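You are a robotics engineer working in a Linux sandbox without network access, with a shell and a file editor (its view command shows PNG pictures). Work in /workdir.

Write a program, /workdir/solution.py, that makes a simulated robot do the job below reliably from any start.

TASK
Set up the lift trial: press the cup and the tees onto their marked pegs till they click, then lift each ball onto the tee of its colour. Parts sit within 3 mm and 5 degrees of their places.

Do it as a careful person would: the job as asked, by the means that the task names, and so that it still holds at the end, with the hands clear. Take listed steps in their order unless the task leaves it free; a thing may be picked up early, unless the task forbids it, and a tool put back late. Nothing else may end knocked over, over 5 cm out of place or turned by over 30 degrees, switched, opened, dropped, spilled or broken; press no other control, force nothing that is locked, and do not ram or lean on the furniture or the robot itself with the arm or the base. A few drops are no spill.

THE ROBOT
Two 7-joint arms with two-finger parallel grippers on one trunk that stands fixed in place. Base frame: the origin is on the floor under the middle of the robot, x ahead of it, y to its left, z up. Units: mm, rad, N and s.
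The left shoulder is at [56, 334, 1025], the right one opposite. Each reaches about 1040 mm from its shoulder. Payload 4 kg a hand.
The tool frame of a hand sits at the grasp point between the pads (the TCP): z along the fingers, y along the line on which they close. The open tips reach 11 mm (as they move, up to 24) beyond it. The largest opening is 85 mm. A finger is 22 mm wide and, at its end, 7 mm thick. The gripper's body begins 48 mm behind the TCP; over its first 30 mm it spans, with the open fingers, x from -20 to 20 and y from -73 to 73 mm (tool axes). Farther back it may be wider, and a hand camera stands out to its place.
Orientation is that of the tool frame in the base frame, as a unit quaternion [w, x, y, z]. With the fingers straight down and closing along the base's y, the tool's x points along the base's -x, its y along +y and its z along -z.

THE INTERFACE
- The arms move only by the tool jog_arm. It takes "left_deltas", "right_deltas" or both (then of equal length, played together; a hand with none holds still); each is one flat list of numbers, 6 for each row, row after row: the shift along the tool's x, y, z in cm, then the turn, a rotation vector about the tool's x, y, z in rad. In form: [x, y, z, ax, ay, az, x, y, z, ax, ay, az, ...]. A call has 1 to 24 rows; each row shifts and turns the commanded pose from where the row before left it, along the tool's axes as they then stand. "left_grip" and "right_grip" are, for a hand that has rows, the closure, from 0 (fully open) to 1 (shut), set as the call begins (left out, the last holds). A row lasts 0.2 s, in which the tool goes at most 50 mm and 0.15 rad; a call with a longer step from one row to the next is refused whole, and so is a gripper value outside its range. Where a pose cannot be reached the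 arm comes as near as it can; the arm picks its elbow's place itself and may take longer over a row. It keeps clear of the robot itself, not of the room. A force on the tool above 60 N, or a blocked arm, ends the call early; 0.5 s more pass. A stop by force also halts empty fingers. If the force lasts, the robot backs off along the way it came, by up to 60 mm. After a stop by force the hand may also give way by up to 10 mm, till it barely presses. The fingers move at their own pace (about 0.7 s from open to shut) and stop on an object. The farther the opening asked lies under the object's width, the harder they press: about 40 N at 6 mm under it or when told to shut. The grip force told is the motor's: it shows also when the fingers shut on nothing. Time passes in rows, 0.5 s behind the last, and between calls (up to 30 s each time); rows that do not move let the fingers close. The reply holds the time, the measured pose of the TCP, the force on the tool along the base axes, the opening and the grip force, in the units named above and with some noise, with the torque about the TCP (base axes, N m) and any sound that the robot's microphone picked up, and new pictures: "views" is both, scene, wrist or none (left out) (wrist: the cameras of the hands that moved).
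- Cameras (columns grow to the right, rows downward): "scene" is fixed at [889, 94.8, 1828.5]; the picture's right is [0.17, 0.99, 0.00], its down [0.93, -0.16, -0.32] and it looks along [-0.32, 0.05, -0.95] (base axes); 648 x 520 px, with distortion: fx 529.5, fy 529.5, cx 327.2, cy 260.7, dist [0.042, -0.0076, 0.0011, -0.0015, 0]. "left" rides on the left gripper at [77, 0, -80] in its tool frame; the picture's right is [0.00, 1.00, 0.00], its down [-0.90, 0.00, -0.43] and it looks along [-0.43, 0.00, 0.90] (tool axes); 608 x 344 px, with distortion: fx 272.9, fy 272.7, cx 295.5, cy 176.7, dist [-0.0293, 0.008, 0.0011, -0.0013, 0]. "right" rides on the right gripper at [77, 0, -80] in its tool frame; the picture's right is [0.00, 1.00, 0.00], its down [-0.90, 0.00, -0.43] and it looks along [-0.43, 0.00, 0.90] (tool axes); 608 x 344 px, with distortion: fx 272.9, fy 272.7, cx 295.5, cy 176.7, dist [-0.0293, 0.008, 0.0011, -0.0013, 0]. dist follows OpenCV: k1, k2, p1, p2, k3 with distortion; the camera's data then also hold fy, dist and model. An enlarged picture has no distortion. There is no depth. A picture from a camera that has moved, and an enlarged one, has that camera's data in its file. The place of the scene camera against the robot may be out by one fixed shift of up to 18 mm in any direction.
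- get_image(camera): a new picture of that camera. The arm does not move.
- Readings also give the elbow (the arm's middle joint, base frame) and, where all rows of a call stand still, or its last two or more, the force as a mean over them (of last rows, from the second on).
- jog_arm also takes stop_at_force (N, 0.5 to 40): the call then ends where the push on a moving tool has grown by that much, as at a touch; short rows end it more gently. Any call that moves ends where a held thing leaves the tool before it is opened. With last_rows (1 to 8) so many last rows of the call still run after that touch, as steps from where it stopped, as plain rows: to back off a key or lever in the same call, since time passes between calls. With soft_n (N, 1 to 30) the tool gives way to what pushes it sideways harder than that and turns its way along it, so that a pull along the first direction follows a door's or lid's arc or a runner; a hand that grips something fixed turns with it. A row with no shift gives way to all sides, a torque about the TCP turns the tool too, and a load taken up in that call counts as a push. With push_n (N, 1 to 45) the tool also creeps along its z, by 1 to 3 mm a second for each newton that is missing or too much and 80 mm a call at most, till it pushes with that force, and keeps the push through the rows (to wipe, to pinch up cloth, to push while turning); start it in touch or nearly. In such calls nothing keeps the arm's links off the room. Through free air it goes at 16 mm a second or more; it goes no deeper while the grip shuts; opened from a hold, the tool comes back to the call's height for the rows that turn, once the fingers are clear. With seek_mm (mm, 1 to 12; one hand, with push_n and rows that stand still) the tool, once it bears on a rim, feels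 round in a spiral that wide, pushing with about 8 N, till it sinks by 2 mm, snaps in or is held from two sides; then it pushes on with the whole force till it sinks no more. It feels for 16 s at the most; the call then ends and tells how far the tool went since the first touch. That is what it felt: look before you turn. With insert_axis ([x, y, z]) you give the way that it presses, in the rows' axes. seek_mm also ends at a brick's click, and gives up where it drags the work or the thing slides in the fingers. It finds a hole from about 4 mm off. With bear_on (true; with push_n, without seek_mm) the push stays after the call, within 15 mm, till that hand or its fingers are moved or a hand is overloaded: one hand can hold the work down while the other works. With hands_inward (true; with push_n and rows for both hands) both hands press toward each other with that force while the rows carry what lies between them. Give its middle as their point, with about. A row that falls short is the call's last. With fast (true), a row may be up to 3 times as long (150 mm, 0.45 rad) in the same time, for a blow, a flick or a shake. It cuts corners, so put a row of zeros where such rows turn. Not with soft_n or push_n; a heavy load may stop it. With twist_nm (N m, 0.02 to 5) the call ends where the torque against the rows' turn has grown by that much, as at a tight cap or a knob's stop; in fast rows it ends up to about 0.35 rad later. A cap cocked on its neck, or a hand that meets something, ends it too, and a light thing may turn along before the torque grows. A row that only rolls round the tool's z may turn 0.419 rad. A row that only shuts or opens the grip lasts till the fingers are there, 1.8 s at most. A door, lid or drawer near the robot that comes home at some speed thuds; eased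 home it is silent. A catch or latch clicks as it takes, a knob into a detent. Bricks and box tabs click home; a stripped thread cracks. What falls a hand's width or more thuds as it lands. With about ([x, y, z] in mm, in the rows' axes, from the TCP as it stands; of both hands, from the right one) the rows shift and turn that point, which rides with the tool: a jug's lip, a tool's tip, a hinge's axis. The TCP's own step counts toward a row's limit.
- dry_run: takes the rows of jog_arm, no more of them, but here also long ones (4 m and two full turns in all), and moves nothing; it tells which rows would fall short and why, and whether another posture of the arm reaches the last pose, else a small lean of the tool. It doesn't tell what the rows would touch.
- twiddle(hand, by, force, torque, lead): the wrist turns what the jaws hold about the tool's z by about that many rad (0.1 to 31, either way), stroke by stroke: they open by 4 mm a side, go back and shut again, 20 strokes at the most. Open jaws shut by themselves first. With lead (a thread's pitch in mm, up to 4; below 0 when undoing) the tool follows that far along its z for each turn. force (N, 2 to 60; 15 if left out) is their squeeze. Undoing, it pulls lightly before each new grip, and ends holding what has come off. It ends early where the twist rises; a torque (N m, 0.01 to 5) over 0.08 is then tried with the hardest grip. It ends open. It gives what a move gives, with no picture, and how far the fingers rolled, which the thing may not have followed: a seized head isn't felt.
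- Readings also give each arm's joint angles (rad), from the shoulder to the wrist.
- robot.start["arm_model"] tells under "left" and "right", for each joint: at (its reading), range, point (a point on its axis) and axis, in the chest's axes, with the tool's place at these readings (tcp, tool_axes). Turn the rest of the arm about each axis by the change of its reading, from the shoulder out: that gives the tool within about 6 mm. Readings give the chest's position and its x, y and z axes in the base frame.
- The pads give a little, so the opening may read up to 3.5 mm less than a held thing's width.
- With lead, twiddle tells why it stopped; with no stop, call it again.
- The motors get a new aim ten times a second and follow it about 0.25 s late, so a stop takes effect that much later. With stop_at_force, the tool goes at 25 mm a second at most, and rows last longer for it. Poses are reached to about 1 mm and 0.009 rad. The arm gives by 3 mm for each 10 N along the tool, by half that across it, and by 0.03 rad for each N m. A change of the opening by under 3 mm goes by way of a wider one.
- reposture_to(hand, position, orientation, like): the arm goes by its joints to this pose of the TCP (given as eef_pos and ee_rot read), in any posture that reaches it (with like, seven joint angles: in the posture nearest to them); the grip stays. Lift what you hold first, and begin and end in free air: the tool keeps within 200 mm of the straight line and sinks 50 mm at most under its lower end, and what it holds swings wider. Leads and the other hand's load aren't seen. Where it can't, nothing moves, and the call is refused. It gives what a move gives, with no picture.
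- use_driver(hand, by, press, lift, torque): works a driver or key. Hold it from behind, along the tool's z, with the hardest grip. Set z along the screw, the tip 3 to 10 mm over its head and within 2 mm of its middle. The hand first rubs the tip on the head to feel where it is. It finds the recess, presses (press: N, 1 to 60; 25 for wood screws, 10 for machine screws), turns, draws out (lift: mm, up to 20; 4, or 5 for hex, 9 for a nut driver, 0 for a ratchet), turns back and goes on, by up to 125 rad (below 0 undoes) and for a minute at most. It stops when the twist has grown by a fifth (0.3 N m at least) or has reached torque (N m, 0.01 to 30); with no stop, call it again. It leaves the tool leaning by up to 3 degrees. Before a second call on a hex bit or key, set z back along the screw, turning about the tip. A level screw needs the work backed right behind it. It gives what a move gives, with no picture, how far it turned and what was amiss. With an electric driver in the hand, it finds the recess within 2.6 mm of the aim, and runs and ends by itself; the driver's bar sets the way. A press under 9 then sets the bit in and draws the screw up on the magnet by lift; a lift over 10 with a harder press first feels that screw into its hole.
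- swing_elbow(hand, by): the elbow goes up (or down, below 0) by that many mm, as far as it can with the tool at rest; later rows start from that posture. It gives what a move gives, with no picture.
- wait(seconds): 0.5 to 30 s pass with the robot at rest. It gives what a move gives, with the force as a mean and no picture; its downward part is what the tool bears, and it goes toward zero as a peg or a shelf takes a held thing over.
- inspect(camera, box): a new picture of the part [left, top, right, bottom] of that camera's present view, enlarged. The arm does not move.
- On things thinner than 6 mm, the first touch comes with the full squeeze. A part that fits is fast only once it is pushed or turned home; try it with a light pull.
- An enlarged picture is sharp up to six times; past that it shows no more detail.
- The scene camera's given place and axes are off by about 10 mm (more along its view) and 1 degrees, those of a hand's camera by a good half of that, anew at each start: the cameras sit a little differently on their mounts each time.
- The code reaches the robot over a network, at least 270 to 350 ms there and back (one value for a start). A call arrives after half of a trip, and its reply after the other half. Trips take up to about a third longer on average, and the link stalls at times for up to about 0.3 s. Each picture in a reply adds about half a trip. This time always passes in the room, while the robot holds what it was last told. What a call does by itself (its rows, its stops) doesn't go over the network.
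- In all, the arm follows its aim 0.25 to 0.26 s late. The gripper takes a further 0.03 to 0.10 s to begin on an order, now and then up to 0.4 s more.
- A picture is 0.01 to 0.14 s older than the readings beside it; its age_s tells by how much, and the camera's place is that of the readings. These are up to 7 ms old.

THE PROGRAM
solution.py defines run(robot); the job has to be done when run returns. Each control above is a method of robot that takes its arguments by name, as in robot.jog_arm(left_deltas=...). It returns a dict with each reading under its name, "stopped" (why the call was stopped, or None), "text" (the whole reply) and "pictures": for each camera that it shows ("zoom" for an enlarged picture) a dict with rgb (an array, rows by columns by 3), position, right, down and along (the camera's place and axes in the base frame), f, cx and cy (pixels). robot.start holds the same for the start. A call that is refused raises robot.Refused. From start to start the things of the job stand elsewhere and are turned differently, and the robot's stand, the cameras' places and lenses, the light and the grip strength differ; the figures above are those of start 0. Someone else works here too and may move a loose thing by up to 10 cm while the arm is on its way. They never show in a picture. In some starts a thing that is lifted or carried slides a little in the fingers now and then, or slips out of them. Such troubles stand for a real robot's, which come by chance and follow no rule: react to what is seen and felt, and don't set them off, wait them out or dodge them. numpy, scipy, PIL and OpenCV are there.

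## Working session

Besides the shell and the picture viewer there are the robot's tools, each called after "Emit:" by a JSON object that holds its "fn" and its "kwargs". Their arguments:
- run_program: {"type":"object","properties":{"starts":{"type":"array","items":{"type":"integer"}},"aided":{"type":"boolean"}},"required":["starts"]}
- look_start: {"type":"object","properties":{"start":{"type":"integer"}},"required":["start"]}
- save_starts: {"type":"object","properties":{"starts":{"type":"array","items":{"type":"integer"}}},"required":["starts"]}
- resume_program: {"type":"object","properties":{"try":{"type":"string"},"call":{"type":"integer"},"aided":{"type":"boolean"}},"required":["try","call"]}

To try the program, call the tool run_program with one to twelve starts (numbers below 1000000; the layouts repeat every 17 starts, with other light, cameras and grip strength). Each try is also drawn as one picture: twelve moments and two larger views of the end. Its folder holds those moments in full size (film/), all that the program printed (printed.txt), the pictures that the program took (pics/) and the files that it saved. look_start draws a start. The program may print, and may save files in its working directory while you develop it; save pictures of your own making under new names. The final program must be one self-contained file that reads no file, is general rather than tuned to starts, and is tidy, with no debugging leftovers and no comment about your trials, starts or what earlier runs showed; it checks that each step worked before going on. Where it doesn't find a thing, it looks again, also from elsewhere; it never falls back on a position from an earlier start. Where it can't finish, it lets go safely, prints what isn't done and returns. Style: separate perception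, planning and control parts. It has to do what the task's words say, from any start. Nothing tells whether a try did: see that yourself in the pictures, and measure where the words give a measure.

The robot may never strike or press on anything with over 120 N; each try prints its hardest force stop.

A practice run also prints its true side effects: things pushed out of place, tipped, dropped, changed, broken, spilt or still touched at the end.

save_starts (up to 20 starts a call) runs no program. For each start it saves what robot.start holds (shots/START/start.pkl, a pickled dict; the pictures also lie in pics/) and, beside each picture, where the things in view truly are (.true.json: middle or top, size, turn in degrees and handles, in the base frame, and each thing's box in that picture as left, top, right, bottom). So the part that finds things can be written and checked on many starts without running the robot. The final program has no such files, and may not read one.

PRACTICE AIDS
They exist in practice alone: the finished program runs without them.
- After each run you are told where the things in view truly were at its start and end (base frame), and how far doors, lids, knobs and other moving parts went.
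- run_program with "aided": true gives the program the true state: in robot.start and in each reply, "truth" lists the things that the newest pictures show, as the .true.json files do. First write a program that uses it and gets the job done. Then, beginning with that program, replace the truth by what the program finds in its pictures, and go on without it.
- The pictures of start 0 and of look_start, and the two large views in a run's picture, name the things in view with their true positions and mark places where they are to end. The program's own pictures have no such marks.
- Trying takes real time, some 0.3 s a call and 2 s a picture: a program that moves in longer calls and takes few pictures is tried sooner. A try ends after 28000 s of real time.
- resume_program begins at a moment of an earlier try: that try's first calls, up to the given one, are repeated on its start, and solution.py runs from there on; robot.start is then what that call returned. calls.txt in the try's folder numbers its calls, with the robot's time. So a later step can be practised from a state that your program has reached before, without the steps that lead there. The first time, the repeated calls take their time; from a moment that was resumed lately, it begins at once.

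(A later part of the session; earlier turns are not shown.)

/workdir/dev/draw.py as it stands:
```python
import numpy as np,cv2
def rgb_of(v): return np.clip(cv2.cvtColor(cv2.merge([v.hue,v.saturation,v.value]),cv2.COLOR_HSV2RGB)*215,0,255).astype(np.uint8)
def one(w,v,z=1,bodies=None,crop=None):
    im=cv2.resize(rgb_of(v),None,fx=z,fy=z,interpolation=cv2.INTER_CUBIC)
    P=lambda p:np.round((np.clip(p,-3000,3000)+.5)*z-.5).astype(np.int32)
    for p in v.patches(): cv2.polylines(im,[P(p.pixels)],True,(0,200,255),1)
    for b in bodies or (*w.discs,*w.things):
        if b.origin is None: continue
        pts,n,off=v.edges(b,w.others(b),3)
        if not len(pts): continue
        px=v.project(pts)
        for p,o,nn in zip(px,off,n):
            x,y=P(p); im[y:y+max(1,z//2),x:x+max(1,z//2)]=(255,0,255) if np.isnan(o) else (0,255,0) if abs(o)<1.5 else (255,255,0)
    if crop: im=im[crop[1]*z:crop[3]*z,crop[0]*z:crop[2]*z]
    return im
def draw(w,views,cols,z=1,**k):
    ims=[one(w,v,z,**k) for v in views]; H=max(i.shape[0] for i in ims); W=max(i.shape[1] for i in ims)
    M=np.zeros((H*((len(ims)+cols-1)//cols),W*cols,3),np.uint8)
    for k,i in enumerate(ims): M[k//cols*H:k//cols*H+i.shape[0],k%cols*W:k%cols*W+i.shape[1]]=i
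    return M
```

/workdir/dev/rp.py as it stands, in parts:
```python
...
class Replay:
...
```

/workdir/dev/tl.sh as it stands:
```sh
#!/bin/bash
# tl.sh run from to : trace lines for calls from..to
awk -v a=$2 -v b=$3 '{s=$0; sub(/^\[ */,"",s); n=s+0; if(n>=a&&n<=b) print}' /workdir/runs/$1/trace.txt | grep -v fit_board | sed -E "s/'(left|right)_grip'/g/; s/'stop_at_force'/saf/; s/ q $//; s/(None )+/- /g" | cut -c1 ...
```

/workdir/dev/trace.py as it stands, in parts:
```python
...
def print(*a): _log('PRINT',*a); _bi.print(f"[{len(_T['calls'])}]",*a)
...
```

Emit:
{"fn": "run_program", "kwargs": {"starts": [170,171,172,173,174,175,176,177,178,179,180,181], "aided": true}}

```text
start 170: the program ran to its end; ended at 500 s after 273 calls; force stops 0; side effects: none; picture: runs/023_start170/film.png
truly, at the start (base frame, mm): trial board middle [743.0, 6.0, 741.0], turned -90.0 degrees; practice ball middle [766.0, 347.0, 764.0], turned -177.0 degrees; practice ball middle [709.0, 313.0, 764.0], turned -177.0 degrees; practice ball middle [762.0, 407.0, 764.0], turned -177.0 degrees; practice ball middle [706.0, 373.0, 764.0], turned -177.0 degrees; practice ball middle [769.0, 287.0, 764.0], turned -177.0 degrees; red tee middle [655.0, 5.0, 748.0], turned -80.0 degrees; yellow tee middle [646.0, 111.0, 760.0], turned -110.0 degrees; green tee middle [591.0, 6.0, 773.0], turned -73.0 degrees; blue tee middle [764.0, -241.0, 785.0], turned -106.0 degrees; purple tee middle [696.0, -318.0, 798.0], turned -60.0 degrees; catch cup middle [602.0, -186.0, 763.0], turned -98.0 degrees; ball rest middle [737.0, 345.0, 738.0], turned -87.0 degrees
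truly, at the end (base frame, mm): trial board middle [743.0, 6.0, 741.0], turned -90.0 degrees; practice ball middle [747.0, 156.0, 793.0], turned 78.0 degrees; practice ball middle [747.0, 98.0, 818.0], turned -154.0 degrees; practice ball middle [747.0, 40.0, 843.0], turned 120.0 degrees; practice ball middle [747.0, -18.0, 868.0], turned 133.0 degrees; practice ball middle [746.0, -76.0, 893.0], turned 145.0 degrees; red tee middle [747.0, 156.0, 759.0], turned -165.0 degrees; yellow tee middle [747.0, 98.0, 771.0], turned -115.0 degrees; green tee middle [747.0, 40.0, 784.0], turned -77.0 degrees; blue tee middle [747.0, -18.0, 796.0], turned -89.0 degrees; purple tee middle [746.0, -76.0, 809.0], turned -41.0 degrees; catch cup middle [746.0, -144.0, 774.0], turned -98.0 degrees; ball rest middle [736.0, 347.0, 738.0], turned -86.0 degrees
truly, parts that move: space bar slides from 0 (shut) to 1 (open) mm: -0 at the start, -0 to -0 on the way, -0 at the end
[273] The lift trial is set up.

start 171: the program ran to its end; ended at 483 s after 259 calls; force stops 0; side effects: none; picture: runs/023_start171/film.png
truly, at the start (base frame, mm): trial board middle [737.0, -14.0, 741.0], turned -92.0 degrees; practice ball middle [682.0, 303.0, 764.0], turned -168.0 degrees; practice ball middle [632.0, 261.0, 764.0], turned -168.0 degrees; practice ball middle [670.0, 362.0, 764.0], turned -168.0 degrees; practice ball middle [619.0, 320.0, 764.0], turned -168.0 degrees; practice ball middle [695.0, 244.0, 764.0], turned -168.0 degrees; red tee middle [652.0, -38.0, 748.0], turned -96.0 degrees; yellow tee middle [641.0, 99.0, 760.0], turned -77.0 degrees; green tee middle [645.0, -141.0, 773.0], turned -88.0 degrees; blue tee middle [757.0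, -262.0, 785.0], turned -87.0 degrees; purple tee middle [695.0, -254.0, 798.0], turned -93.0 degrees; catch cup middle [598.0, -216.0, 763.0], turned -100.0 degrees; ball rest middle [654.0, 297.0, 738.0], turned -78.0 degrees
truly, at the end (base frame, mm): trial board middle [737.0, -14.0, 741.0], turned -92.0 degrees; practice ball middle [745.0, 136.0, 793.0], turned -166.0 degrees; practice ball middle [743.0, 78.0, 818.0], turned -163.0 degrees; practice ball middle [742.0, 20.0, 843.0], turned 124.0 degrees; practice ball middle [740.0, -38.0, 868.0], turned 144.0 degrees; practice ball middle [738.0, -96.0, 893.0], turned 157.0 degrees; red tee middle [745.0, 136.0, 759.0], turned -73.0 degrees; yellow tee middle [743.0, 78.0, 771.0], turned -83.0 degrees; green tee middle [742.0, 20.0, 784.0], turned -79.0 degrees; blue tee middle [740.0, -38.0, 796.0], turned -59.0 degrees; purple tee middle [738.0, -96.0, 809.0], turned -84.0 degrees; catch cup middle [736.0, -164.0, 774.0], turned -139.0 degrees; ball rest middle [653.0, 297.0, 738.0], turned -78.0 degrees
truly, parts that move: space bar slides from 0 (shut) to 1 (open) mm: -0 at the start, -0 to -0 on the way, -0 at the end; laptop power button slides from 0 (shut) to 1 (open) mm: -0 at the start, -0 to -0 on the way, -0 at the end
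[259] The lift trial is set up.

start 172: the program ran to its end; ended at 477 s after 267 calls; force stops 0; side effects: none; picture: runs/023_start172/film.png
truly, at the start (base frame, mm): trial board middle [733.0, 8.0, 741.0], turned -91.0 degrees; practice ball middle [653.0, 317.0, 764.0], turned 179.0 degrees; practice ball middle [594.0, 288.0, 764.0], turned 179.0 degrees; practice ball middle [654.0, 377.0, 764.0], turned 179.0 degrees; practice ball middle [595.0, 348.0, 764.0], turned 179.0 degrees; practice ball middle [651.0, 257.0, 764.0], turned 179.0 degrees; red tee middle [637.0, -55.0, 748.0], turned -108.0 degrees; yellow tee middle [578.0, 65.0, 760.0], turned -73.0 degrees; green tee middle [570.0, -17.0, 773.0], turned -76.0 degrees; blue tee middle [758.0, -248.0, 785.0], turned -122.0 degrees; purple tee middle [739.0, -355.0, 798.0], turned -106.0 degrees; catch cup middle [590.0, -206.0, 763.0], turned -72.0 degrees; ball rest middle [624.0, 318.0, 738.0], turned -91.0 degrees; gamepad cord middle [934.0, -240.0, 733.0]
truly, at the end (base frame, mm): trial board middle [733.0, 8.0, 741.0], turned -91.0 degrees; practice ball middle [740.0, 158.0, 793.0], turned -164.0 degrees; practice ball middle [739.0, 100.0, 818.0], turned -155.0 degrees; practice ball middle [738.0, 42.0, 843.0], turned 132.0 degrees; practice ball middle [737.0, -16.0, 868.0], turned 130.0 degrees; practice ball middle [736.0, -74.0, 893.0], turned 145.0 degrees; red tee middle [740.0, 158.0, 759.0], turned -148.0 degrees; yellow tee middle [739.0, 100.0, 771.0], turned -98.0 degrees; green tee middle [738.0, 42.0, 784.0], turned -79.0 degrees; blue tee middle [737.0, -16.0, 796.0], turned -104.0 degrees; purple tee middle [736.0, -74.0, 809.0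], turned -84.0 degrees; catch cup middle [735.0, -142.0, 774.0], turned -69.0 degrees; ball rest middle [624.0, 319.0, 738.0], turned -91.0 degrees
truly, parts that move: space bar slides from 0 (shut) to 1 (open) mm: -0 at the start, -0 to -0 on the way, -0 at the end; laptop power button slides from 0 (shut) to 1 (open) mm: -0 at the start, -0 to -0 on the way, -0 at the end
[267] The lift trial is set up.

start 173: the program ran to its end; ended at 643 s after 347 calls; force stops 0; side effects: none; picture: runs/023_start173/film.png
truly, at the start (base frame, mm): trial board middle [747.0, 4.0, 741.0], turned -89.0 degrees; practice ball middle [679.0, 347.0, 764.0], turned -156.0 degrees; practice ball middle [638.0, 296.0, 764.0], turned -156.0 degrees; practice ball middle [654.0, 402.0, 764.0], turned -156.0 degrees; practice ball middle [613.0, 351.0, 764.0], turned -156.0 degrees; practice ball middle [703.0, 293.0, 764.0], turned -156.0 degrees; red tee middle [651.0, 23.0, 748.0], turned -70.0 degrees; yellow tee middle [593.0, 58.0, 760.0], turned -109.0 degrees; green tee middle [662.0, -56.0, 773.0], turned -105.0 degrees; blue tee middle [659.0, -142.0, 785.0], turned -84.0 degrees; purple tee middle [703.0, -292.0, 798.0], turned -107.0 degrees; catch cup middle [622.0, -266.0, 763.0], turned -69.0 degrees; ball rest middle [652.0, 335.0, 738.0], turned -66.0 degrees
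truly, at the end (base frame, mm): trial board middle [747.0, 4.0, 741.0], turned -89.0 degrees; practice ball middle [748.0, 154.0, 793.0], turned 77.0 degrees; practice ball middle [749.0, 96.0, 818.0], turned -142.0 degrees; practice ball middle [750.0, 38.0, 843.0], turned 134.0 degrees; practice ball middle [751.0, -20.0, 868.0], turned 155.0 degrees; practice ball middle [752.0, -78.0, 893.0], turned 165.0 degrees; red tee middle [748.0, 154.0, 759.0], turned -26.0 degrees; yellow tee middle [749.0, 96.0, 771.0], turned 86.0 degrees; green tee middle [750.0, 38.0, 784.0], turned -95.0 degrees; blue tee middle [751.0, -20.0, 796.0], turned -73.0 degrees; purple tee middle [752.0, -78.0, 809.0], turned -91.0 degrees; catch cup middle [753.0, -146.0, 774.0], turned -115.0 degrees; ball rest middle [652.0, 335.0, 738.0], turned -66.0 degrees
truly, parts that move: space bar slides from 0 (shut) to 1 (open) mm: -0 at the start, -0 to -0 on the way, -0 at the end
[38] Setback: the cup has moved.
[45] Setback: the cup has moved.
[103] Setback: the yellow tee slipped out of the fingers.
[317] Setback: the purple ball has moved.
[347] The lift trial is set up.

start 174: the program ran to its end; ended at 642 s after 388 calls; force stops 0; side effects: tee green on the floor; picture: runs/023_start174/film.png
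truly, at the start (base frame, mm): trial board middle [728.0, 1.0, 741.0], turned -91.0 degrees; practice ball middle [751.0, 363.0, 764.0], turned -162.0 degrees; practice ball middle [705.0, 317.0, 764.0], turned -162.0 degrees; practice ball middle [732.0, 420.0, 764.0], turned -162.0 degrees; practice ball middle [687.0, 374.0, 764.0], turned -162.0 degrees; practice ball middle [770.0, 306.0, 764.0], turned -162.0 degrees; red tee middle [645.0, -19.0, 748.0], turned -87.0 degrees; yellow tee middle [636.0, 70.0, 760.0], turned -90.0 degrees; green tee middle [581.0, 2.0, 773.0], turned -114.0 degrees; blue tee middle [626.0, -135.0, 785.0], turned -78.0 degrees; purple tee middle [691.0, -308.0, 798.0], turned -78.0 degrees; catch cup middle [601.0, -210.0, 763.0], turned -78.0 degrees; ball rest middle [724.0, 354.0, 738.0], turned -72.0 degrees
truly, at the end (base frame, mm): trial board middle [728.0, 1.0, 741.0], turned -91.0 degrees; practice ball middle [751.0, 363.0, 764.0], turned -162.0 degrees; practice ball middle [705.0, 317.0, 764.0], turned -162.0 degrees; practice ball middle [732.0, 420.0, 764.0], turned -162.0 degrees; practice ball middle [687.0, 374.0, 764.0], turned -162.0 degrees; practice ball middle [770.0, 306.0, 764.0], turned -162.0 degrees; red tee middle [735.0, 151.0, 759.0], turned -170.0 degrees; yellow tee middle [734.0, 93.0, 771.0], turned -93.0 degrees; blue tee middle [731.0, -23.0, 796.0], turned -66.0 degrees; purple tee middle [730.0, -81.0, 809.0], turned -59.0 degrees; catch cup middle [728.0, -149.0, 774.0], turned -66.0 degrees; ball rest middle [724.0, 354.0, 738.0], turned -72.0 degrees
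truly, parts that move: space bar slides from 0 (shut) to 1 (open) mm: -0 at the start, -0 to -0 on the way, -0 at the end; laptop power button slides from 0 (shut) to 1 (open) mm: -0 at the start, -0 to -0 on the way, -0 at the end; enter key slides from 0 (shut) to 1 (open) mm: -0 at the start, -0 to -0 on the way, -0 at the end
[113] Setback: the green tee slipped out of the fingers.
[184] The green tee is left for later: it is nowhere to be seen.
[304] The green tee is left for later: it is nowhere to be seen.
[379] The green tee is left for later: it is nowhere to be seen.
[388] Not in place: red ball, yellow ball, green ball, blue ball, purple ball, green tee.

start 175: the program ran to its end; ended at 469 s after 265 calls; force stops 0; side effects: none; picture: runs/023_start175/film.png
truly, at the start (base frame, mm): trial board middle [740.0, 15.0, 741.0], turned -91.0 degrees; practice ball middle [754.0, 362.0, 764.0], turned -155.0 degrees; practice ball middle [714.0, 311.0, 764.0], turned -155.0 degrees; practice ball middle [729.0, 417.0, 764.0], turned -155.0 degrees; practice ball middle [689.0, 365.0, 764.0], turned -155.0 degrees; practice ball middle [779.0, 308.0, 764.0], turned -155.0 degrees; red tee middle [616.0, -13.0, 748.0], turned -82.0 degrees; yellow tee middle [660.0, 62.0, 760.0], turned -73.0 degrees; green tee middle [653.0, -145.0, 773.0], turned -115.0 degrees; blue tee middle [713.0, -266.0, 785.0], turned -106.0 degrees; purple tee middle [704.0, -343.0, 798.0], turned -104.0 degrees; catch cup middle [644.0, -245.0, 763.0], turned -104.0 degrees
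truly, at the end (base frame, mm): trial board middle [740.0, 15.0, 741.0], turned -91.0 degrees; practice ball middle [748.0, 165.0, 793.0], turned -161.0 degrees; practice ball middle [746.0, 107.0, 818.0], turned -151.0 degrees; practice ball middle [745.0, 49.0, 843.0], turned 125.0 degrees; practice ball middle [744.0, -9.0, 868.0], turned 155.0 degrees; practice ball middle [742.0, -67.0, 893.0], turned 176.0 degrees; red tee middle [748.0, 165.0, 759.0], turned -76.0 degrees; yellow tee middle [746.0, 107.0, 771.0], turned -73.0 degrees; green tee middle [745.0, 49.0, 784.0], turned -104.0 degrees; blue tee middle [744.0, -9.0, 796.0], turned -56.0 degrees; purple tee middle [742.0, -67.0, 809.0], turned -82.0 degrees; catch cup middle [741.0, -135.0, 774.0], turned -96.0 degrees; ball rest middle [728.0, 350.0, 738.0], turned -65.0 degrees
truly, parts that move: space bar slides from 0 (shut) to 1 (open) mm: -0 at the start, -0 to -0 on the way, -0 at the end
[265] The lift trial is set up.

start 176: the program ran to its end; ended at 466 s after 258 calls; force stops 0; side effects: none; picture: runs/023_start176/film.png
truly, at the start (base frame, mm): trial board middle [745.0, 0.0, 741.0], turned -90.0 degrees; practice ball middle [743.0, 319.0, 764.0], turned -158.0 degrees; practice ball middle [701.0, 269.0, 764.0], turned -158.0 degrees; practice ball middle [721.0, 374.0, 764.0], turned -158.0 degrees; practice ball middle [678.0, 325.0, 764.0], turned -158.0 degrees; practice ball middle [766.0, 263.0, 764.0], turned -158.0 degrees; red tee middle [624.0, 66.0, 748.0], turned -125.0 degrees; yellow tee middle [661.0, 135.0, 760.0], turned -56.0 degrees; green tee middle [642.0, -129.0, 773.0], turned -86.0 degrees; blue tee middle [732.0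, -229.0, 785.0], turned -88.0 degrees; purple tee middle [712.0, -314.0, 798.0], turned -83.0 degrees; catch cup middle [635.0, -217.0, 763.0], turned -95.0 degrees; ball rest middle [716.0, 308.0, 738.0], turned -68.0 degrees
truly, at the end (base frame, mm): trial board middle [745.0, 0.0, 741.0], turned -90.0 degrees; practice ball middle [749.0, 150.0, 793.0], turned -162.0 degrees; practice ball middle [749.0, 92.0, 818.0], turned -152.0 degrees; practice ball middle [749.0, 34.0, 843.0], turned 134.0 degrees; practice ball middle [749.0, -24.0, 868.0], turned 155.0 degrees; practice ball middle [749.0, -82.0, 893.0], turned 166.0 degrees; red tee middle [749.0, 150.0, 759.0], turned -127.0 degrees; yellow tee middle [749.0, 92.0, 771.0], turned -62.0 degrees; green tee middle [749.0, 34.0, 784.0], turned -77.0 degrees; blue tee middle [749.0, -24.0, 796.0], turned -53.0 degrees; purple tee middle [749.0, -82.0, 809.0], turned -62.0 degrees; catch cup middle [749.0, -150.0, 774.0], turned -129.0 degrees; ball rest middle [716.0, 307.0, 738.0], turned -68.0 degrees
truly, parts that move: space bar slides from 0 (shut) to 1 (open) mm: -0 at the start, -0 to -0 on the way, -0 at the end; laptop power button slides from 0 (shut) to 1 (open) mm: -0 at the start, -0 to -0 on the way, -0 at the end
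[258] The lift trial is set up.

start 177: the program ran to its end; ended at 511 s after 290 calls; force stops 0; side effects: none; picture: runs/023_start177/film.png
truly, at the start (base frame, mm): trial board middle [736.0, -13.0, 741.0], turned -94.0 degrees; practice ball middle [689.0, 308.0, 764.0], turned -176.0 degrees; practice ball middle [634.0, 274.0, 764.0], turned -176.0 degrees; practice ball middle [685.0, 368.0, 764.0], turned -176.0 degrees; practice ball middle [629.0, 334.0, 764.0], turned -176.0 degrees; practice ball middle [694.0, 248.0, 764.0], turned -176.0 degrees; red tee middle [645.0, -46.0, 748.0], turned -89.0 degrees; yellow tee middle [594.0, 25.0, 760.0], turned -96.0 degrees; green tee middle [627.0, -97.0, 773.0], turned -89.0 degrees; blue tee middle [672.0, -235.0, 785.0], turned -82.0 degrees; purple tee middle [659.0, -322.0, 798.0], turned -84.0 degrees; catch cup middle [597.0, -188.0, 763.0], turned -118.0 degrees; ball rest middle [660.0, 306.0, 738.0], turned -86.0 degrees
truly, at the end (base frame, mm): trial board middle [736.0, -13.0, 741.0], turned -94.0 degrees; practice ball middle [750.0, 137.0, 793.0], turned 69.0 degrees; practice ball middle [746.0, 79.0, 818.0], turned -161.0 degrees; practice ball middle [742.0, 21.0, 843.0], turned 132.0 degrees; practice ball middle [738.0, -37.0, 868.0], turned 136.0 degrees; practice ball middle [734.0, -95.0, 893.0], turned 151.0 degrees; red tee middle [750.0, 137.0, 759.0], turned 10.0 degrees; yellow tee middle [746.0, 79.0, 771.0], turned -97.0 degrees; green tee middle [742.0, 21.0, 784.0], turned -84.0 degrees; blue tee middle [738.0, -37.0, 796.0], turned -47.0 degrees; purple tee middle [734.0, -95.0, 809.0], turned -65.0 degrees; catch cup middle [729.0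, -163.0, 774.0], turned -179.0 degrees; ball rest middle [661.0, 306.0, 738.0], turned -86.0 degrees
truly, parts that move: space bar slides from 0 (shut) to 1 (open) mm: -0 at the start, -0 to -0 on the way, -0 at the end; laptop power button slides from 0 (shut) to 1 (open) mm: -0 at the start, -0 to -0 on the way, -0 at the end
[290] The lift trial is set up.

start 178: the program ran to its end; ended at 547 s after 288 calls; force stops 0; side effects: none; picture: runs/023_start178/film.png
truly, at the start (base frame, mm): trial board middle [735.0, 14.0, 741.0], turned -92.0 degrees; practice ball middle [683.0, 305.0, 764.0], turned 148.0 degrees; practice ball middle [618.0, 310.0, 764.0], turned 148.0 degrees; practice ball middle [715.0, 355.0, 764.0], turned 148.0 degrees; practice ball middle [650.0, 361.0, 764.0], turned 148.0 degrees; practice ball middle [651.0, 254.0, 764.0], turned 148.0 degrees; red tee middle [646.0, 35.0, 748.0], turned -77.0 degrees; yellow tee middle [607.0, 96.0, 760.0], turned -115.0 degrees; green tee middle [640.0, -108.0, 773.0], turned -105.0 degrees; blue tee middle [715.0, -224.0, 785.0], turned -76.0 degrees; purple tee middle [741.0, -319.0, 798.0], turned -117.0 degrees; catch cup middle [613.0, -176.0, 763.0], turned -86.0 degrees; ball rest middle [659.0, 320.0, 738.0], turned -122.0 degrees; usb stick middle [886.0, 275.0, 734.0], turned -110.0 degrees
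truly, at the end (base frame, mm): trial board middle [735.0, 14.0, 741.0], turned -92.0 degrees; practice ball middle [745.0, 164.0, 793.0], turned 67.0 degrees; practice ball middle [743.0, 106.0, 818.0], turned 4.0 degrees; practice ball middle [740.0, 48.0, 843.0], turned 94.0 degrees; practice ball middle [738.0, -10.0, 868.0], turned 98.0 degrees; practice ball middle [736.0, -68.0, 893.0], turned 114.0 degrees; red tee middle [745.0, 164.0, 759.0], turned -93.0 degrees; yellow tee middle [743.0, 106.0, 771.0], turned -120.0 degrees; green tee middle [740.0, 48.0, 784.0], turned -97.0 degrees; blue tee middle [738.0, -10.0, 796.0], turned -60.0 degrees; purple tee middle [736.0, -68.0, 809.0], turned -97.0 degrees; catch cup middle [733.0, -136.0, 774.0], turned -125.0 degrees; ball rest middle [658.0, 321.0, 738.0], turned -122.0 degrees
truly, parts that move: space bar slides from 0 (shut) to 1 (open) mm: -0 at the start, -0 to -0 on the way, -0 at the end; laptop power button slides from 0 (shut) to 1 (open) mm: -0 at the start, -0 to -0 on the way, -0 at the end
[191] Setback: the yellow ball has moved.
[288] The lift trial is set up.

start 179: the program ran to its end; ended at 474 s after 257 calls; force stops 0; side effects: none; picture: runs/023_start179/film.png
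truly, at the start (base frame, mm): trial board middle [740.0, -6.0, 741.0], turned -90.0 degrees; practice ball middle [712.0, 298.0, 764.0], turned -165.0 degrees; practice ball middle [664.0, 254.0, 764.0], turned -165.0 degrees; practice ball middle [697.0, 356.0, 764.0], turned -165.0 degrees; practice ball middle [649.0, 312.0, 764.0], turned -165.0 degrees; practice ball middle [728.0, 240.0, 764.0], turned -165.0 degrees; red tee middle [646.0, 8.0, 748.0], turned -84.0 degrees; yellow tee middle [649.0, 87.0, 760.0], turned -111.0 degrees; green tee middle [643.0, -90.0, 773.0], turned -84.0 degrees; blue tee middle [750.0, -255.0, 785.0], turned -100.0 degrees; purple tee middle [629.0, -187.0, 798.0], turned -108.0 degrees; catch cup middle [622.0, -262.0, 763.0], turned -67.0 degrees
truly, at the end (base frame, mm): trial board middle [740.0, -6.0, 741.0], turned -90.0 degrees; practice ball middle [743.0, 144.0, 793.0], turned -168.0 degrees; practice ball middle [743.0, 86.0, 818.0], turned -158.0 degrees; practice ball middle [743.0, 28.0, 843.0], turned 129.0 degrees; practice ball middle [744.0, -30.0, 868.0], turned 148.0 degrees; practice ball middle [744.0, -88.0, 893.0], turned 161.0 degrees; red tee middle [743.0, 144.0, 759.0], turned -49.0 degrees; yellow tee middle [743.0, 86.0, 771.0], turned -115.0 degrees; green tee middle [743.0, 28.0, 784.0], turned -58.0 degrees; blue tee middle [744.0, -30.0, 796.0], turned -83.0 degrees; purple tee middle [744.0, -88.0, 809.0], turned -103.0 degrees; catch cup middle [745.0, -156.0, 774.0], turned -100.0 degrees; ball rest middle [684.0, 290.0, 738.0], turned -75.0 degrees
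truly, parts that move: space bar slides from 0 (shut) to 1 (open) mm: -0 at the start, -0 to -0 on the way, -0 at the end
[257] The lift trial is set up.

start 180: the program ran to its end; ended at 488 s after 264 calls; force stops 0; side effects: none; picture: runs/023_start180/film.png
truly, at the start (base frame, mm): trial board middle [731.0, 8.0, 741.0], turned -91.0 degrees; practice ball middle [711.0, 321.0, 764.0], turned 149.0 degrees; practice ball middle [645.0, 326.0, 764.0], turned 149.0 degrees; practice ball middle [742.0, 372.0, 764.0], turned 149.0 degrees; practice ball middle [677.0, 377.0, 764.0], turned 149.0 degrees; practice ball middle [679.0, 270.0, 764.0], turned 149.0 degrees; red tee middle [622.0, 23.0, 748.0], turned -94.0 degrees; yellow tee middle [645.0, 87.0, 760.0], turned -68.0 degrees; green tee middle [590.0, -57.0, 773.0], turned -99.0 degrees; blue tee middle [632.0, -170.0, 785.0], turned -111.0 degrees; purple tee middle [746.0, -305.0, 798.0], turned -76.0 degrees; catch cup middle [632.0, -253.0, 763.0], turned -82.0 degrees; ball rest middle [686.0, 336.0, 738.0], turned -121.0 degrees
truly, at the end (base frame, mm): trial board middle [731.0, 8.0, 741.0], turned -91.0 degrees; practice ball middle [736.0, 158.0, 793.0], turned 74.0 degrees; practice ball middle [736.0, 100.0, 818.0], turned 10.0 degrees; practice ball middle [735.0, 42.0, 843.0], turned 102.0 degrees; practice ball middle [734.0, -16.0, 868.0], turned 96.0 degrees; practice ball middle [734.0, -74.0, 893.0], turned 113.0 degrees; red tee middle [736.0, 158.0, 759.0], turned -20.0 degrees; yellow tee middle [736.0, 100.0, 771.0], turned -64.0 degrees; green tee middle [735.0, 42.0, 784.0], turned -86.0 degrees; blue tee middle [734.0, -16.0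, 796.0], turned -101.0 degrees; purple tee middle [734.0, -74.0, 809.0], turned -57.0 degrees; catch cup middle [733.0, -142.0, 774.0], turned -114.0 degrees; ball rest middle [686.0, 335.0, 738.0], turned -122.0 degrees
truly, parts that move: space bar slides from 0 (shut) to 1 (open) mm: -0 at the start, -0 to -0 on the way, -0 at the end; laptop power button slides from 0 (shut) to 1 (open) mm: -0 at the start, -0 to -0 on the way, -0 at the end
[264] The lift trial is set up.

start 181: the program ran to its end; ended at 504 s after 276 calls; force stops 0; side effects: none; picture: runs/023_start181/film.png
truly, at the start (base frame, mm): trial board middle [731.0, -1.0, 741.0], turned -91.0 degrees; practice ball middle [697.0, 326.0, 764.0], turned 145.0 degrees; practice ball middle [632.0, 334.0, 764.0], turned 145.0 degrees; practice ball middle [731.0, 375.0, 764.0], turned 145.0 degrees; practice ball middle [666.0, 383.0, 764.0], turned 145.0 degrees; practice ball middle [663.0, 276.0, 764.0], turned 145.0 degrees; red tee middle [628.0, 65.0, 748.0], turned -116.0 degrees; yellow tee middle [643.0, 146.0, 760.0], turned -67.0 degrees; green tee middle [653.0, -87.0, 773.0], turned -96.0 degrees; blue tee middle [753.0, -277.0, 785.0], turned -88.0 degrees; purple tee middle [685.0, -344.0, 798.0], turned -94.0 degrees; catch cup middle [621.0, -234.0, 763.0], turned -89.0 degrees; ball rest middle [673.0, 342.0, 738.0], turned -125.0 degrees
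truly, at the end (base frame, mm): trial board middle [731.0, -1.0, 741.0], turned -91.0 degrees; practice ball middle [738.0, 149.0, 793.0], turned 66.0 degrees; practice ball middle [737.0, 91.0, 818.0], turned 5.0 degrees; practice ball middle [736.0, 33.0, 843.0], turned 100.0 degrees; practice ball middle [734.0, -25.0, 868.0], turned 92.0 degrees; practice ball middle [733.0, -83.0, 893.0], turned 109.0 degrees; red tee middle [738.0, 149.0, 759.0], turned -115.0 degrees; yellow tee middle [737.0, 91.0, 771.0], turned -74.0 degrees; green tee middle [736.0, 33.0, 784.0], turned -90.0 degrees; blue tee middle [734.0, -25.0, 796.0], turned -68.0 degrees; purple tee middle [733.0, -83.0, 809.0], turned -73.0 degrees; catch cup middle [731.0, -151.0, 774.0], turned -83.0 degrees; ball rest middle [674.0, 342.0, 738.0], turned -125.0 degrees
truly, parts that move: space bar slides from 0 (shut) to 1 (open) mm: -0 at the start, -0 to -0 on the way, -0 at the end; laptop power button slides from 0 (shut) to 1 (open) mm: -0 at the start, -0 to -0 on the way, -0 at the end
[276] The lift trial is set up.
```

```bash
cd /workdir && dev/tl.sh 023_start174 104 122 210; echo; dev/tl.sh 023_start173 98 106 210; grep "=====" runs/023_start177/trace.txt | cut -c1-40 | tr '\n' ';'; grep -h -o "'green tee'.\{0,120\}" /dev/null; cat > /tmp/a8.py <<'E'
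from rp import *
R=Replay('023_start174')
for i,(n,k,r) in enumerate(R.T['calls']):
    if 105<=i+1<=125:
        t=[x for x in r.get('truth',[]) or [] if x['name']=='green tee']
        if t: print(i+1,n,t[0]['centre'],t[0]['tilt'])
E
dev/py /tmp/a8.py
```

```text
[104 t=224.3] jog right 9 {} [656.9, -5.8, 856.3] gap 27.5 F [-0.5, 0.6, -1.0] q [-0.1, 0.3, 0.3, -0.2]
[106 t=224.3] ev32 refine_held True 0.1s green tee:[-1.4, -1.4, 2.4] match 1.00 moved [1.2, 0.8, -0.5] axis [-0.001, -0.008, 1.0]
[106 t=224.3] ev33 update - 0.2s  | board 0.96 | 0.93 0.76 0.92 0.95 0.93 0.91 0.87 0.92 1.00 - 0.92
[107 t=227.8] jog right 4 {} [727.5, 33.5, 856.5] gap 27.5 F [0.1, 0.5, 0.0]
[108 t=229.2] jog right 1 {saf: 8} [727.0, 32.8, 844.9] gap 27.5 F [-0.3, -0.4, -0.4]
[109 t=230.4] jog right 2 {} [728.7, 32.6, 843.2] gap 27.5 F [0.2, -0.4, -0.6]
[110 t=231.7] jog right 2 {} [728.9, 32.9, 843.8] gap 27.5 F [-0.6, 0.0, -0.4]
[111 t=233.0] jog right 2 {} [728.3, 32.6, 844.8] gap 27.5 F [0.4, 0.7, -0.6]
[112 t=234.4] jog right 2 {} [727.3, 33.0, 843.5] gap 27.5 F [0.7, 0.1, -0.5]
[113 t=240.9] jog right 4 {'push_n': 25, 'seek_mm': 4} [726.2, 31.8, 797.8] gap 19.4 F [0.9, 0.5, 0.7] q  the right tool went since the first touch: [-2.3, -1.2, -33.5] heard: snap stopped in row 4 (right hand)
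[113 t=240.9] PRINT Setback: the green tee slipped out of the fingers.
[114 t=242.4] jog right 2 {} [726.9, 31.2, 847.4] gap 19.4 F [-0.7, 0.4, -0.1] q  heard: pop
[115 t=244.7] ===== green tee
[116 t=246.4] jog right 3 {} [727.7, 31.4, 958.7] gap 19.4 F [0.0, 0.5, -0.5]
[117 t=250.1] jog right 14 {g: 0.0} [501.4, -432.6, 1022.8] gap 85.3 F [-0.8, -0.3, 0.0] q [-0.2, -0.3, 0.6, 0.6]
[118 t=251.2] reposture_to right [501.4, -432.7, 1022.7] [-0.504, 0.08, -0.161, 2.002, -0.3, 0.59, 0.56]
[119 t=251.2] ev35 update - 0.4s  | board 0.95 | 0.93 0.94 0.93 0.95 0.93 - ? 0.96 0.92
[121 t=255.4] jog right 9 {g: 0.0} [456.6, -607.3, 958.1] gap 85.3 F [-0.4, -0.5, -1.2] q [0.4, 0.2, 0.6, -0.7]

[ 99 t=216.3] jog right 9 {} [678.4, 53.4, 831.8] gap 27.0 F [0.0, 0.6, -0.1] q [0.0, -0.0, 0.4, 0.0]
[101 t=216.3] ev29 refine_held True 0.1s yellow tee:[0.6, 1.0, -1.4] axis [-0.05, -0.03, 1.0] true tilt 3 match 0.99 moved [1.3, 0.3, 0.4] axis [-0.048, -0.025, 0.999]
[101 t=216.3] ev30 update - 0.3s  | board 0.98 | 0.88 0.95 0.91 0.90 0.90 - 0.96 0.99 0.92 0.96 0.97
[102 t=219.9] jog right 4 {} [748.9, 96.2, 831.8] gap 21.1 F [0.0, 1.1, -0.8]
[103 t=220.9] jog right 1 {saf: 8} [748.8, 96.7, 832.7] gap 0.0 F [0.1, -0.1, -0.6] q  stopped in row 1 (right hand): the held thing left the tool; the commanded pose is now the measured one
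[103 t=220.9] PRINT Setback: the yellow tee slipped out of the fingers.
[104 t=222.2] jog right 2 {} [749.0, 96.1, 882.4] gap 0.0 F [0.5, -1.1, -0.1]
[105 t=224.6] ===== yellow tee
[106 t=225.8] jog right 2 {} [748.2, 97.5, 958.8] gap 0.0 F [0.1, -0.1, -0.3]
[ 34 t= 70.8] ===== cup;[ 53 t=131.6] ===== red tee;[ 75 t=167.2] ===== yellow tee;[ 98 t=202.2] ===== green tee;[120 t=235.5] ===== blue tee;[140 t=266.2] ===== purple tee;[164 t=303.0] ===== red ball;[187 t=340.7] ===== yellow ball;[209 t=374.8] ===== green ball;[235 t=416.6] ===== blue ball;[260 t=455.9] ===== purple ball;105 get_image [662.0, -3.0, 810.0] 0
106 get_image [662.0, -3.0, 810.0] 0
107 jog_arm [732.0, 36.0, 810.0] 0
108 jog_arm [732.0, 36.0, 798.0] 0
109 jog_arm [733.0, 36.0, 796.0] 0
110 jog_arm [734.0, 36.0, 797.0] 0
111 jog_arm [733.0, 35.0, 798.0] 0
112 jog_arm [732.0, 36.0, 797.0] 0
113 jog_arm [733.0, 35.0, 784.0] 0
114 jog_arm [733.0, 35.0, 833.0] 0
115 wait [733.0, 35.0, 833.0] 0
116 jog_arm [734.0, 35.0, 944.0] 0
117 jog_arm [498.0, -465.0, 1016.0] 9
118 reposture_to [498.0, -465.0, 1016.0] 9
119 get_image [498.0, -465.0, 1016.0] 9
120 dry_run [498.0, -465.0, 1016.0] 9
121 jog_arm [427.0, -621.0, 951.0] 12
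122 get_image [427.0, -621.0, 951.0] 12
123 dry_run [427.0, -621.0, 951.0] 12
124 jog_arm [618.0, -453.0, 57.0] 107
125 get_image [699.0, -375.0, 34.0] 86
```

```bash
cd /workdir && cat > /tmp/a9.py <<'E'
import pickle,glob,numpy as np
rows=[]
for f in sorted(glob.glob('/workdir/runs/0*/trace.pkl')):
    C=pickle.load(open(f,'rb'))['calls']; last={}
    for i,(n,k,r) in enumerate(C):
        if n=='jog_arm' and 'push_n' in k:
            s='left' if 'left_deltas' in k else 'right'
            p=[c[2] for c in C[:i] if s+'_eef_pos' in c[2]][-1]
            rows.append((p[s+'_eef_pos'][2]-r[s+'_eef_pos'][2],f.split('/')[-2],i+1,k['push_n'],p[s+'_finger_gap'],r[s+'_finger_gap'],p[s+'_grip_force'],round(r['time']-p['time'],1),r.get('heard'),str(r['stopped'])[:70]))
rows.sort(key=lambda r:-r[0])
sn=[r for r in rows if r[8]]
print(len(rows),len(sn),np.percentile([r[0] for r in sn],[0,5,50,95,99]))
print('grip',np.percentile([r[6] for r in sn],[0,5,25,50,75,95,100]))
for r in rows[:16]: print(round(r[0],1),*r[1:])
print()
for r in sorted(sn,key=lambda r:r[6])[:14]: print(round(r[0],1),*r[1:9])
E
python3 /tmp/a9.py; grep -n "seek_mm" -A3 runs/023_start174/calls.txt | cut -c1-400 | sed -n 12,22p
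```

```text
Traceback (most recent call last):
  File "/tmp/a9.py", line 4, in <module>
    C=pickle.load(open(f,'rb'))['calls']; last={}
      ~~~~~~~~~~~^^^^^^^^^^^^^^
EOFError: Ran out of input
```

```bash
cd /workdir && sed -i "s/    C=pickle.load(open(f,'rb'))\['calls'\]; last={}/    try: C=pickle.load(open(f,'rb'))['calls']\n    except Exception: continue/" /tmp/a9.py && python3 /tmp/a9.py; python3 - <<'E'
import pickle
C=pickle.load(open('/workdir/runs/023_start174/trace.pkl','rb'))['calls']
print(C[112][2]['text'])
E
```

```text
496 453 [ 1.7   14.5   15.9   22.84  45.084]
grip [19.4  21.52 26.6  34.3  40.8  43.9  45.2 ]
48.4 023_start174 202 25 27.6 23.1 23.3 6.8 snap stopped in row 4 (left hand): it sank and bears again, or is held from
47.2 023_start178 112 25 27.7 22.3 19.7 6.9 snap stopped in row 4 (right hand): it sank and bears again, or is held fro
46.2 023_start174 226 25 27.1 21.4 24.0 7.9 snap stopped in row 4 (right hand): it sank and bears again, or is held fro
45.7 023_start174 113 25 27.5 19.4 23.8 6.5 snap stopped in row 4 (right hand): it sank and bears again, or is held fro
45.5 023_start176 143 25 27.7 23.1 23.7 7.2 snap stopped in row 4 (right hand): it sank and bears again, or is held fro
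44.7 023_start174 50 25 56.2 56.2 24.3 6.1 snap stopped in row 4 (right hand): it sank and bears again, or is held fro
44.2 023_start176 124 25 27.1 23.9 23.5 7.5 snap stopped in row 4 (right hand): it sank and bears again, or is held fro
43.8 015_start120 136 25 27.6 23.7 27.5 7.5 snap stopped in row 4 (right hand): it sank and bears again, or is held fro
43.8 015_start120 156 25 27.2 23.6 27.2 7.7 snap stopped in row 4 (right hand): it sank and bears again, or is held fro
43.8 023_start178 134 25 27.8 22.3 20.1 6.7 snap stopped in row 4 (right hand): it sank and bears again, or is held fro
41.6 016_start129 50 25 55.1 54.7 20.0 6.3 snap stopped in row 4 (right hand): it sank and bears again, or is held fro
40.6 015_start120 52 25 56.3 56.3 26.8 5.8 snap stopped in row 4 (right hand): it sank and bears again, or is held fro
40.5 023_start176 51 25 55.7 54.8 23.4 5.7 snap stopped in row 4 (right hand): it sank and bears again, or is held fro
40.3 023_start174 91 25 27.6 28.6 24.3 6.2 snap stopped in row 4 (right hand): it sank and bears again, or is held fro
39.7 023_start178 92 25 27.6 28.3 19.9 6.3 snap stopped in row 4 (right hand): it sank and bears again, or is held fro
39.6 017_start139 316 25 55.5 55.5 22.1 6.0 snap stopped in row 4 (right hand): it sank and bears again, or is held fro

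18.6 016_start129 124 25 27.7 27.7 19.4 3.8 snap
32.2 016_start129 145 25 27.7 27.2 19.5 5.8 snap
38.2 023_start178 52 25 54.6 54.6 19.6 5.4 snap
23.0 023_start178 157 25 27.5 26.9 19.6 4.3 snap
47.2 023_start178 112 25 27.7 22.3 19.7 6.9 snap
16.2 023_start178 71 25 27.5 27.5 19.8 3.8 snap
39.7 023_start178 92 25 27.6 28.3 19.9 6.3 snap
32.9 016_start129 163 25 27.3 26.7 19.9 7.8 snap
18.0 016_start129 106 25 27.7 27.7 19.9 3.5 snap
41.6 016_start129 50 25 55.1 54.7 20.0 6.3 snap
43.8 023_start178 134 25 27.8 22.3 20.1 6.7 snap
17.9 016_start129 87 25 27.9 27.9 20.3 3.9 snap
16.4 021_start161 108 25 27.7 27.4 20.5 3.5 snap
23.9 021_start161 50 25 55.0 55.0 20.6 4.1 snap
time: 240.9
left_eef_pos: [500.3, 429.2, 1024.4]
left_ee_rot: [0.0, 0.966, 0.002, 0.259]
left_wrist_force: [-0.3, 0.0, 0.0]
left_mean force: [-0.21, 0.06, -0.02]
left_moment: [0.04, -0.01, 0.02]
left_finger_gap: 85.2
left_grip_force: 0.1
left_joint angles: [-0.473, 0.068, -0.143, 2.011, -0.284, 0.581, 0.527]
left_elbow: [80.0, 351.0, 1444.4]
right_eef_pos: [726.2, 31.8, 797.8]
right_ee_rot: [-0.07, 0.927, 0.227, 0.29]
right_wrist_force: [0.9, 0.5, 0.7]
right_mean force: [-1.34, -1.12, 12.99]
right_moment: [0.0, -0.1, 0.01]
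right_finger_gap: 19.4
right_grip_force: 23.5
right_joint angles: [0.469, 0.976, -0.063, 1.328, 0.251, 0.239, -0.232]
right_elbow: [372.3, -178.1, 1259.6]
right joints allow a turn about the tool's z of: [3.84, -4.014]
the right tool went since the first touch: [-2.3, -1.2, -33.5]
chest position: [0.2, -0.0, 1024.9]
chest axes: [[1.0, 0.0, 0.0], [0.0, 1.0, 0.0], [0.0, 0.0, 1.0]]
heard: snap
stopped in row 4 (right hand): it sank and bears again, or is held from two sides; the commanded pose is now the measured one
```

```bash
cd /workdir && ls runs | head -24 | tr '\n' ' '; echo; grep -h -o -E "push_n[^,}]*" runs/00*/calls.txt | sort | uniq -c; grep -h -i -E "snap" runs/00[1-6]*/printed.txt | cut -c1-260 | head -14; python3 - <<'E'
import pickle,glob,numpy as np
rows=[]
for f in sorted(glob.glob('/workdir/runs/0*/trace.pkl')):
    try: C=pickle.load(open(f,'rb'))['calls']
    except Exception: continue
    for i,(n,k,r) in enumerate(C):
        if n=='jog_arm' and 'push_n' in k and r.get('heard')=='snap':
            s='left' if 'left_deltas' in k else 'right'
            p=[c[2] for c in C[:i] if s+'_eef_pos' in c[2]][-1]
            rows.append((p[s+'_grip_force'],p[s+'_eef_pos'][2]-r[s+'_eef_pos'][2],p[s+'_finger_gap']>50))
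rows=np.array(rows)
for lo in range(18,46,3):
    m=(rows[:,0]>=lo)&(rows[:,0]<lo+3)
    if m.any(): print(lo,m.sum(),np.round(np.percentile(rows[m,1],[10,50,90,100]),1))
E
```

```text
002_start3 003_start0 004_start0 005_start0 006_start0 007_start1 007_start2 007_start3 007_start4 007_start5 007_start6 007_start7 007_start8 009_start0 010_start0 011_start1 011_start106 011_start2 011_start6 012_start10 012_start11 012_start3 012_start4 012_start5 
   >> ['heard: snap']
   >> ['heard: snap']
   >> ['the right tool went since the first touch: [-0.3, -0.1, -0.8]', 'heard: snap', 'stopped in row 4 (right hand): it sank and bears again, or is held from two sides; the commanded pose is now the measured one']
   >> ['the right tool went since the first touch: [-2.3, 0.1, -0.8]', 'heard: snap', 'stopped in row 4 (right hand): it sank and bears again, or is held from two sides; the commanded pose is now the measured one']
   >> ['the right tool went since the first touch: [1.7, 0.4, -0.8]', 'heard: snap', 'stopped in row 4 (right hand): it sank and bears again, or is held from two sides; the commanded pose is now the measured one']
   >> ['heard: snap', "stopped in row 7 (left hand): the force on the tool changed by as much as was asked; the commanded pose now lies on the row's line, as far along as the tool got"]
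18 17 [16.  23.  42.5 47.2]
21 55 [15.4 16.3 39.4 48.4]
24 53 [15.2 15.9 17.1 46.2]
27 61 [14.9 16.  17.4 43.8]
30 19 [14.2 15.6 16.3 16.3]
33 46 [14.5 15.7 17.  18.7]
36 67 [14.7 15.8 16.5 18.3]
39 35 [14.7 15.8 16.9 17.7]
42 98 [14.6 15.5 16.6 21.2]
45 2 [16.2 16.4 16.6 16.6]
```

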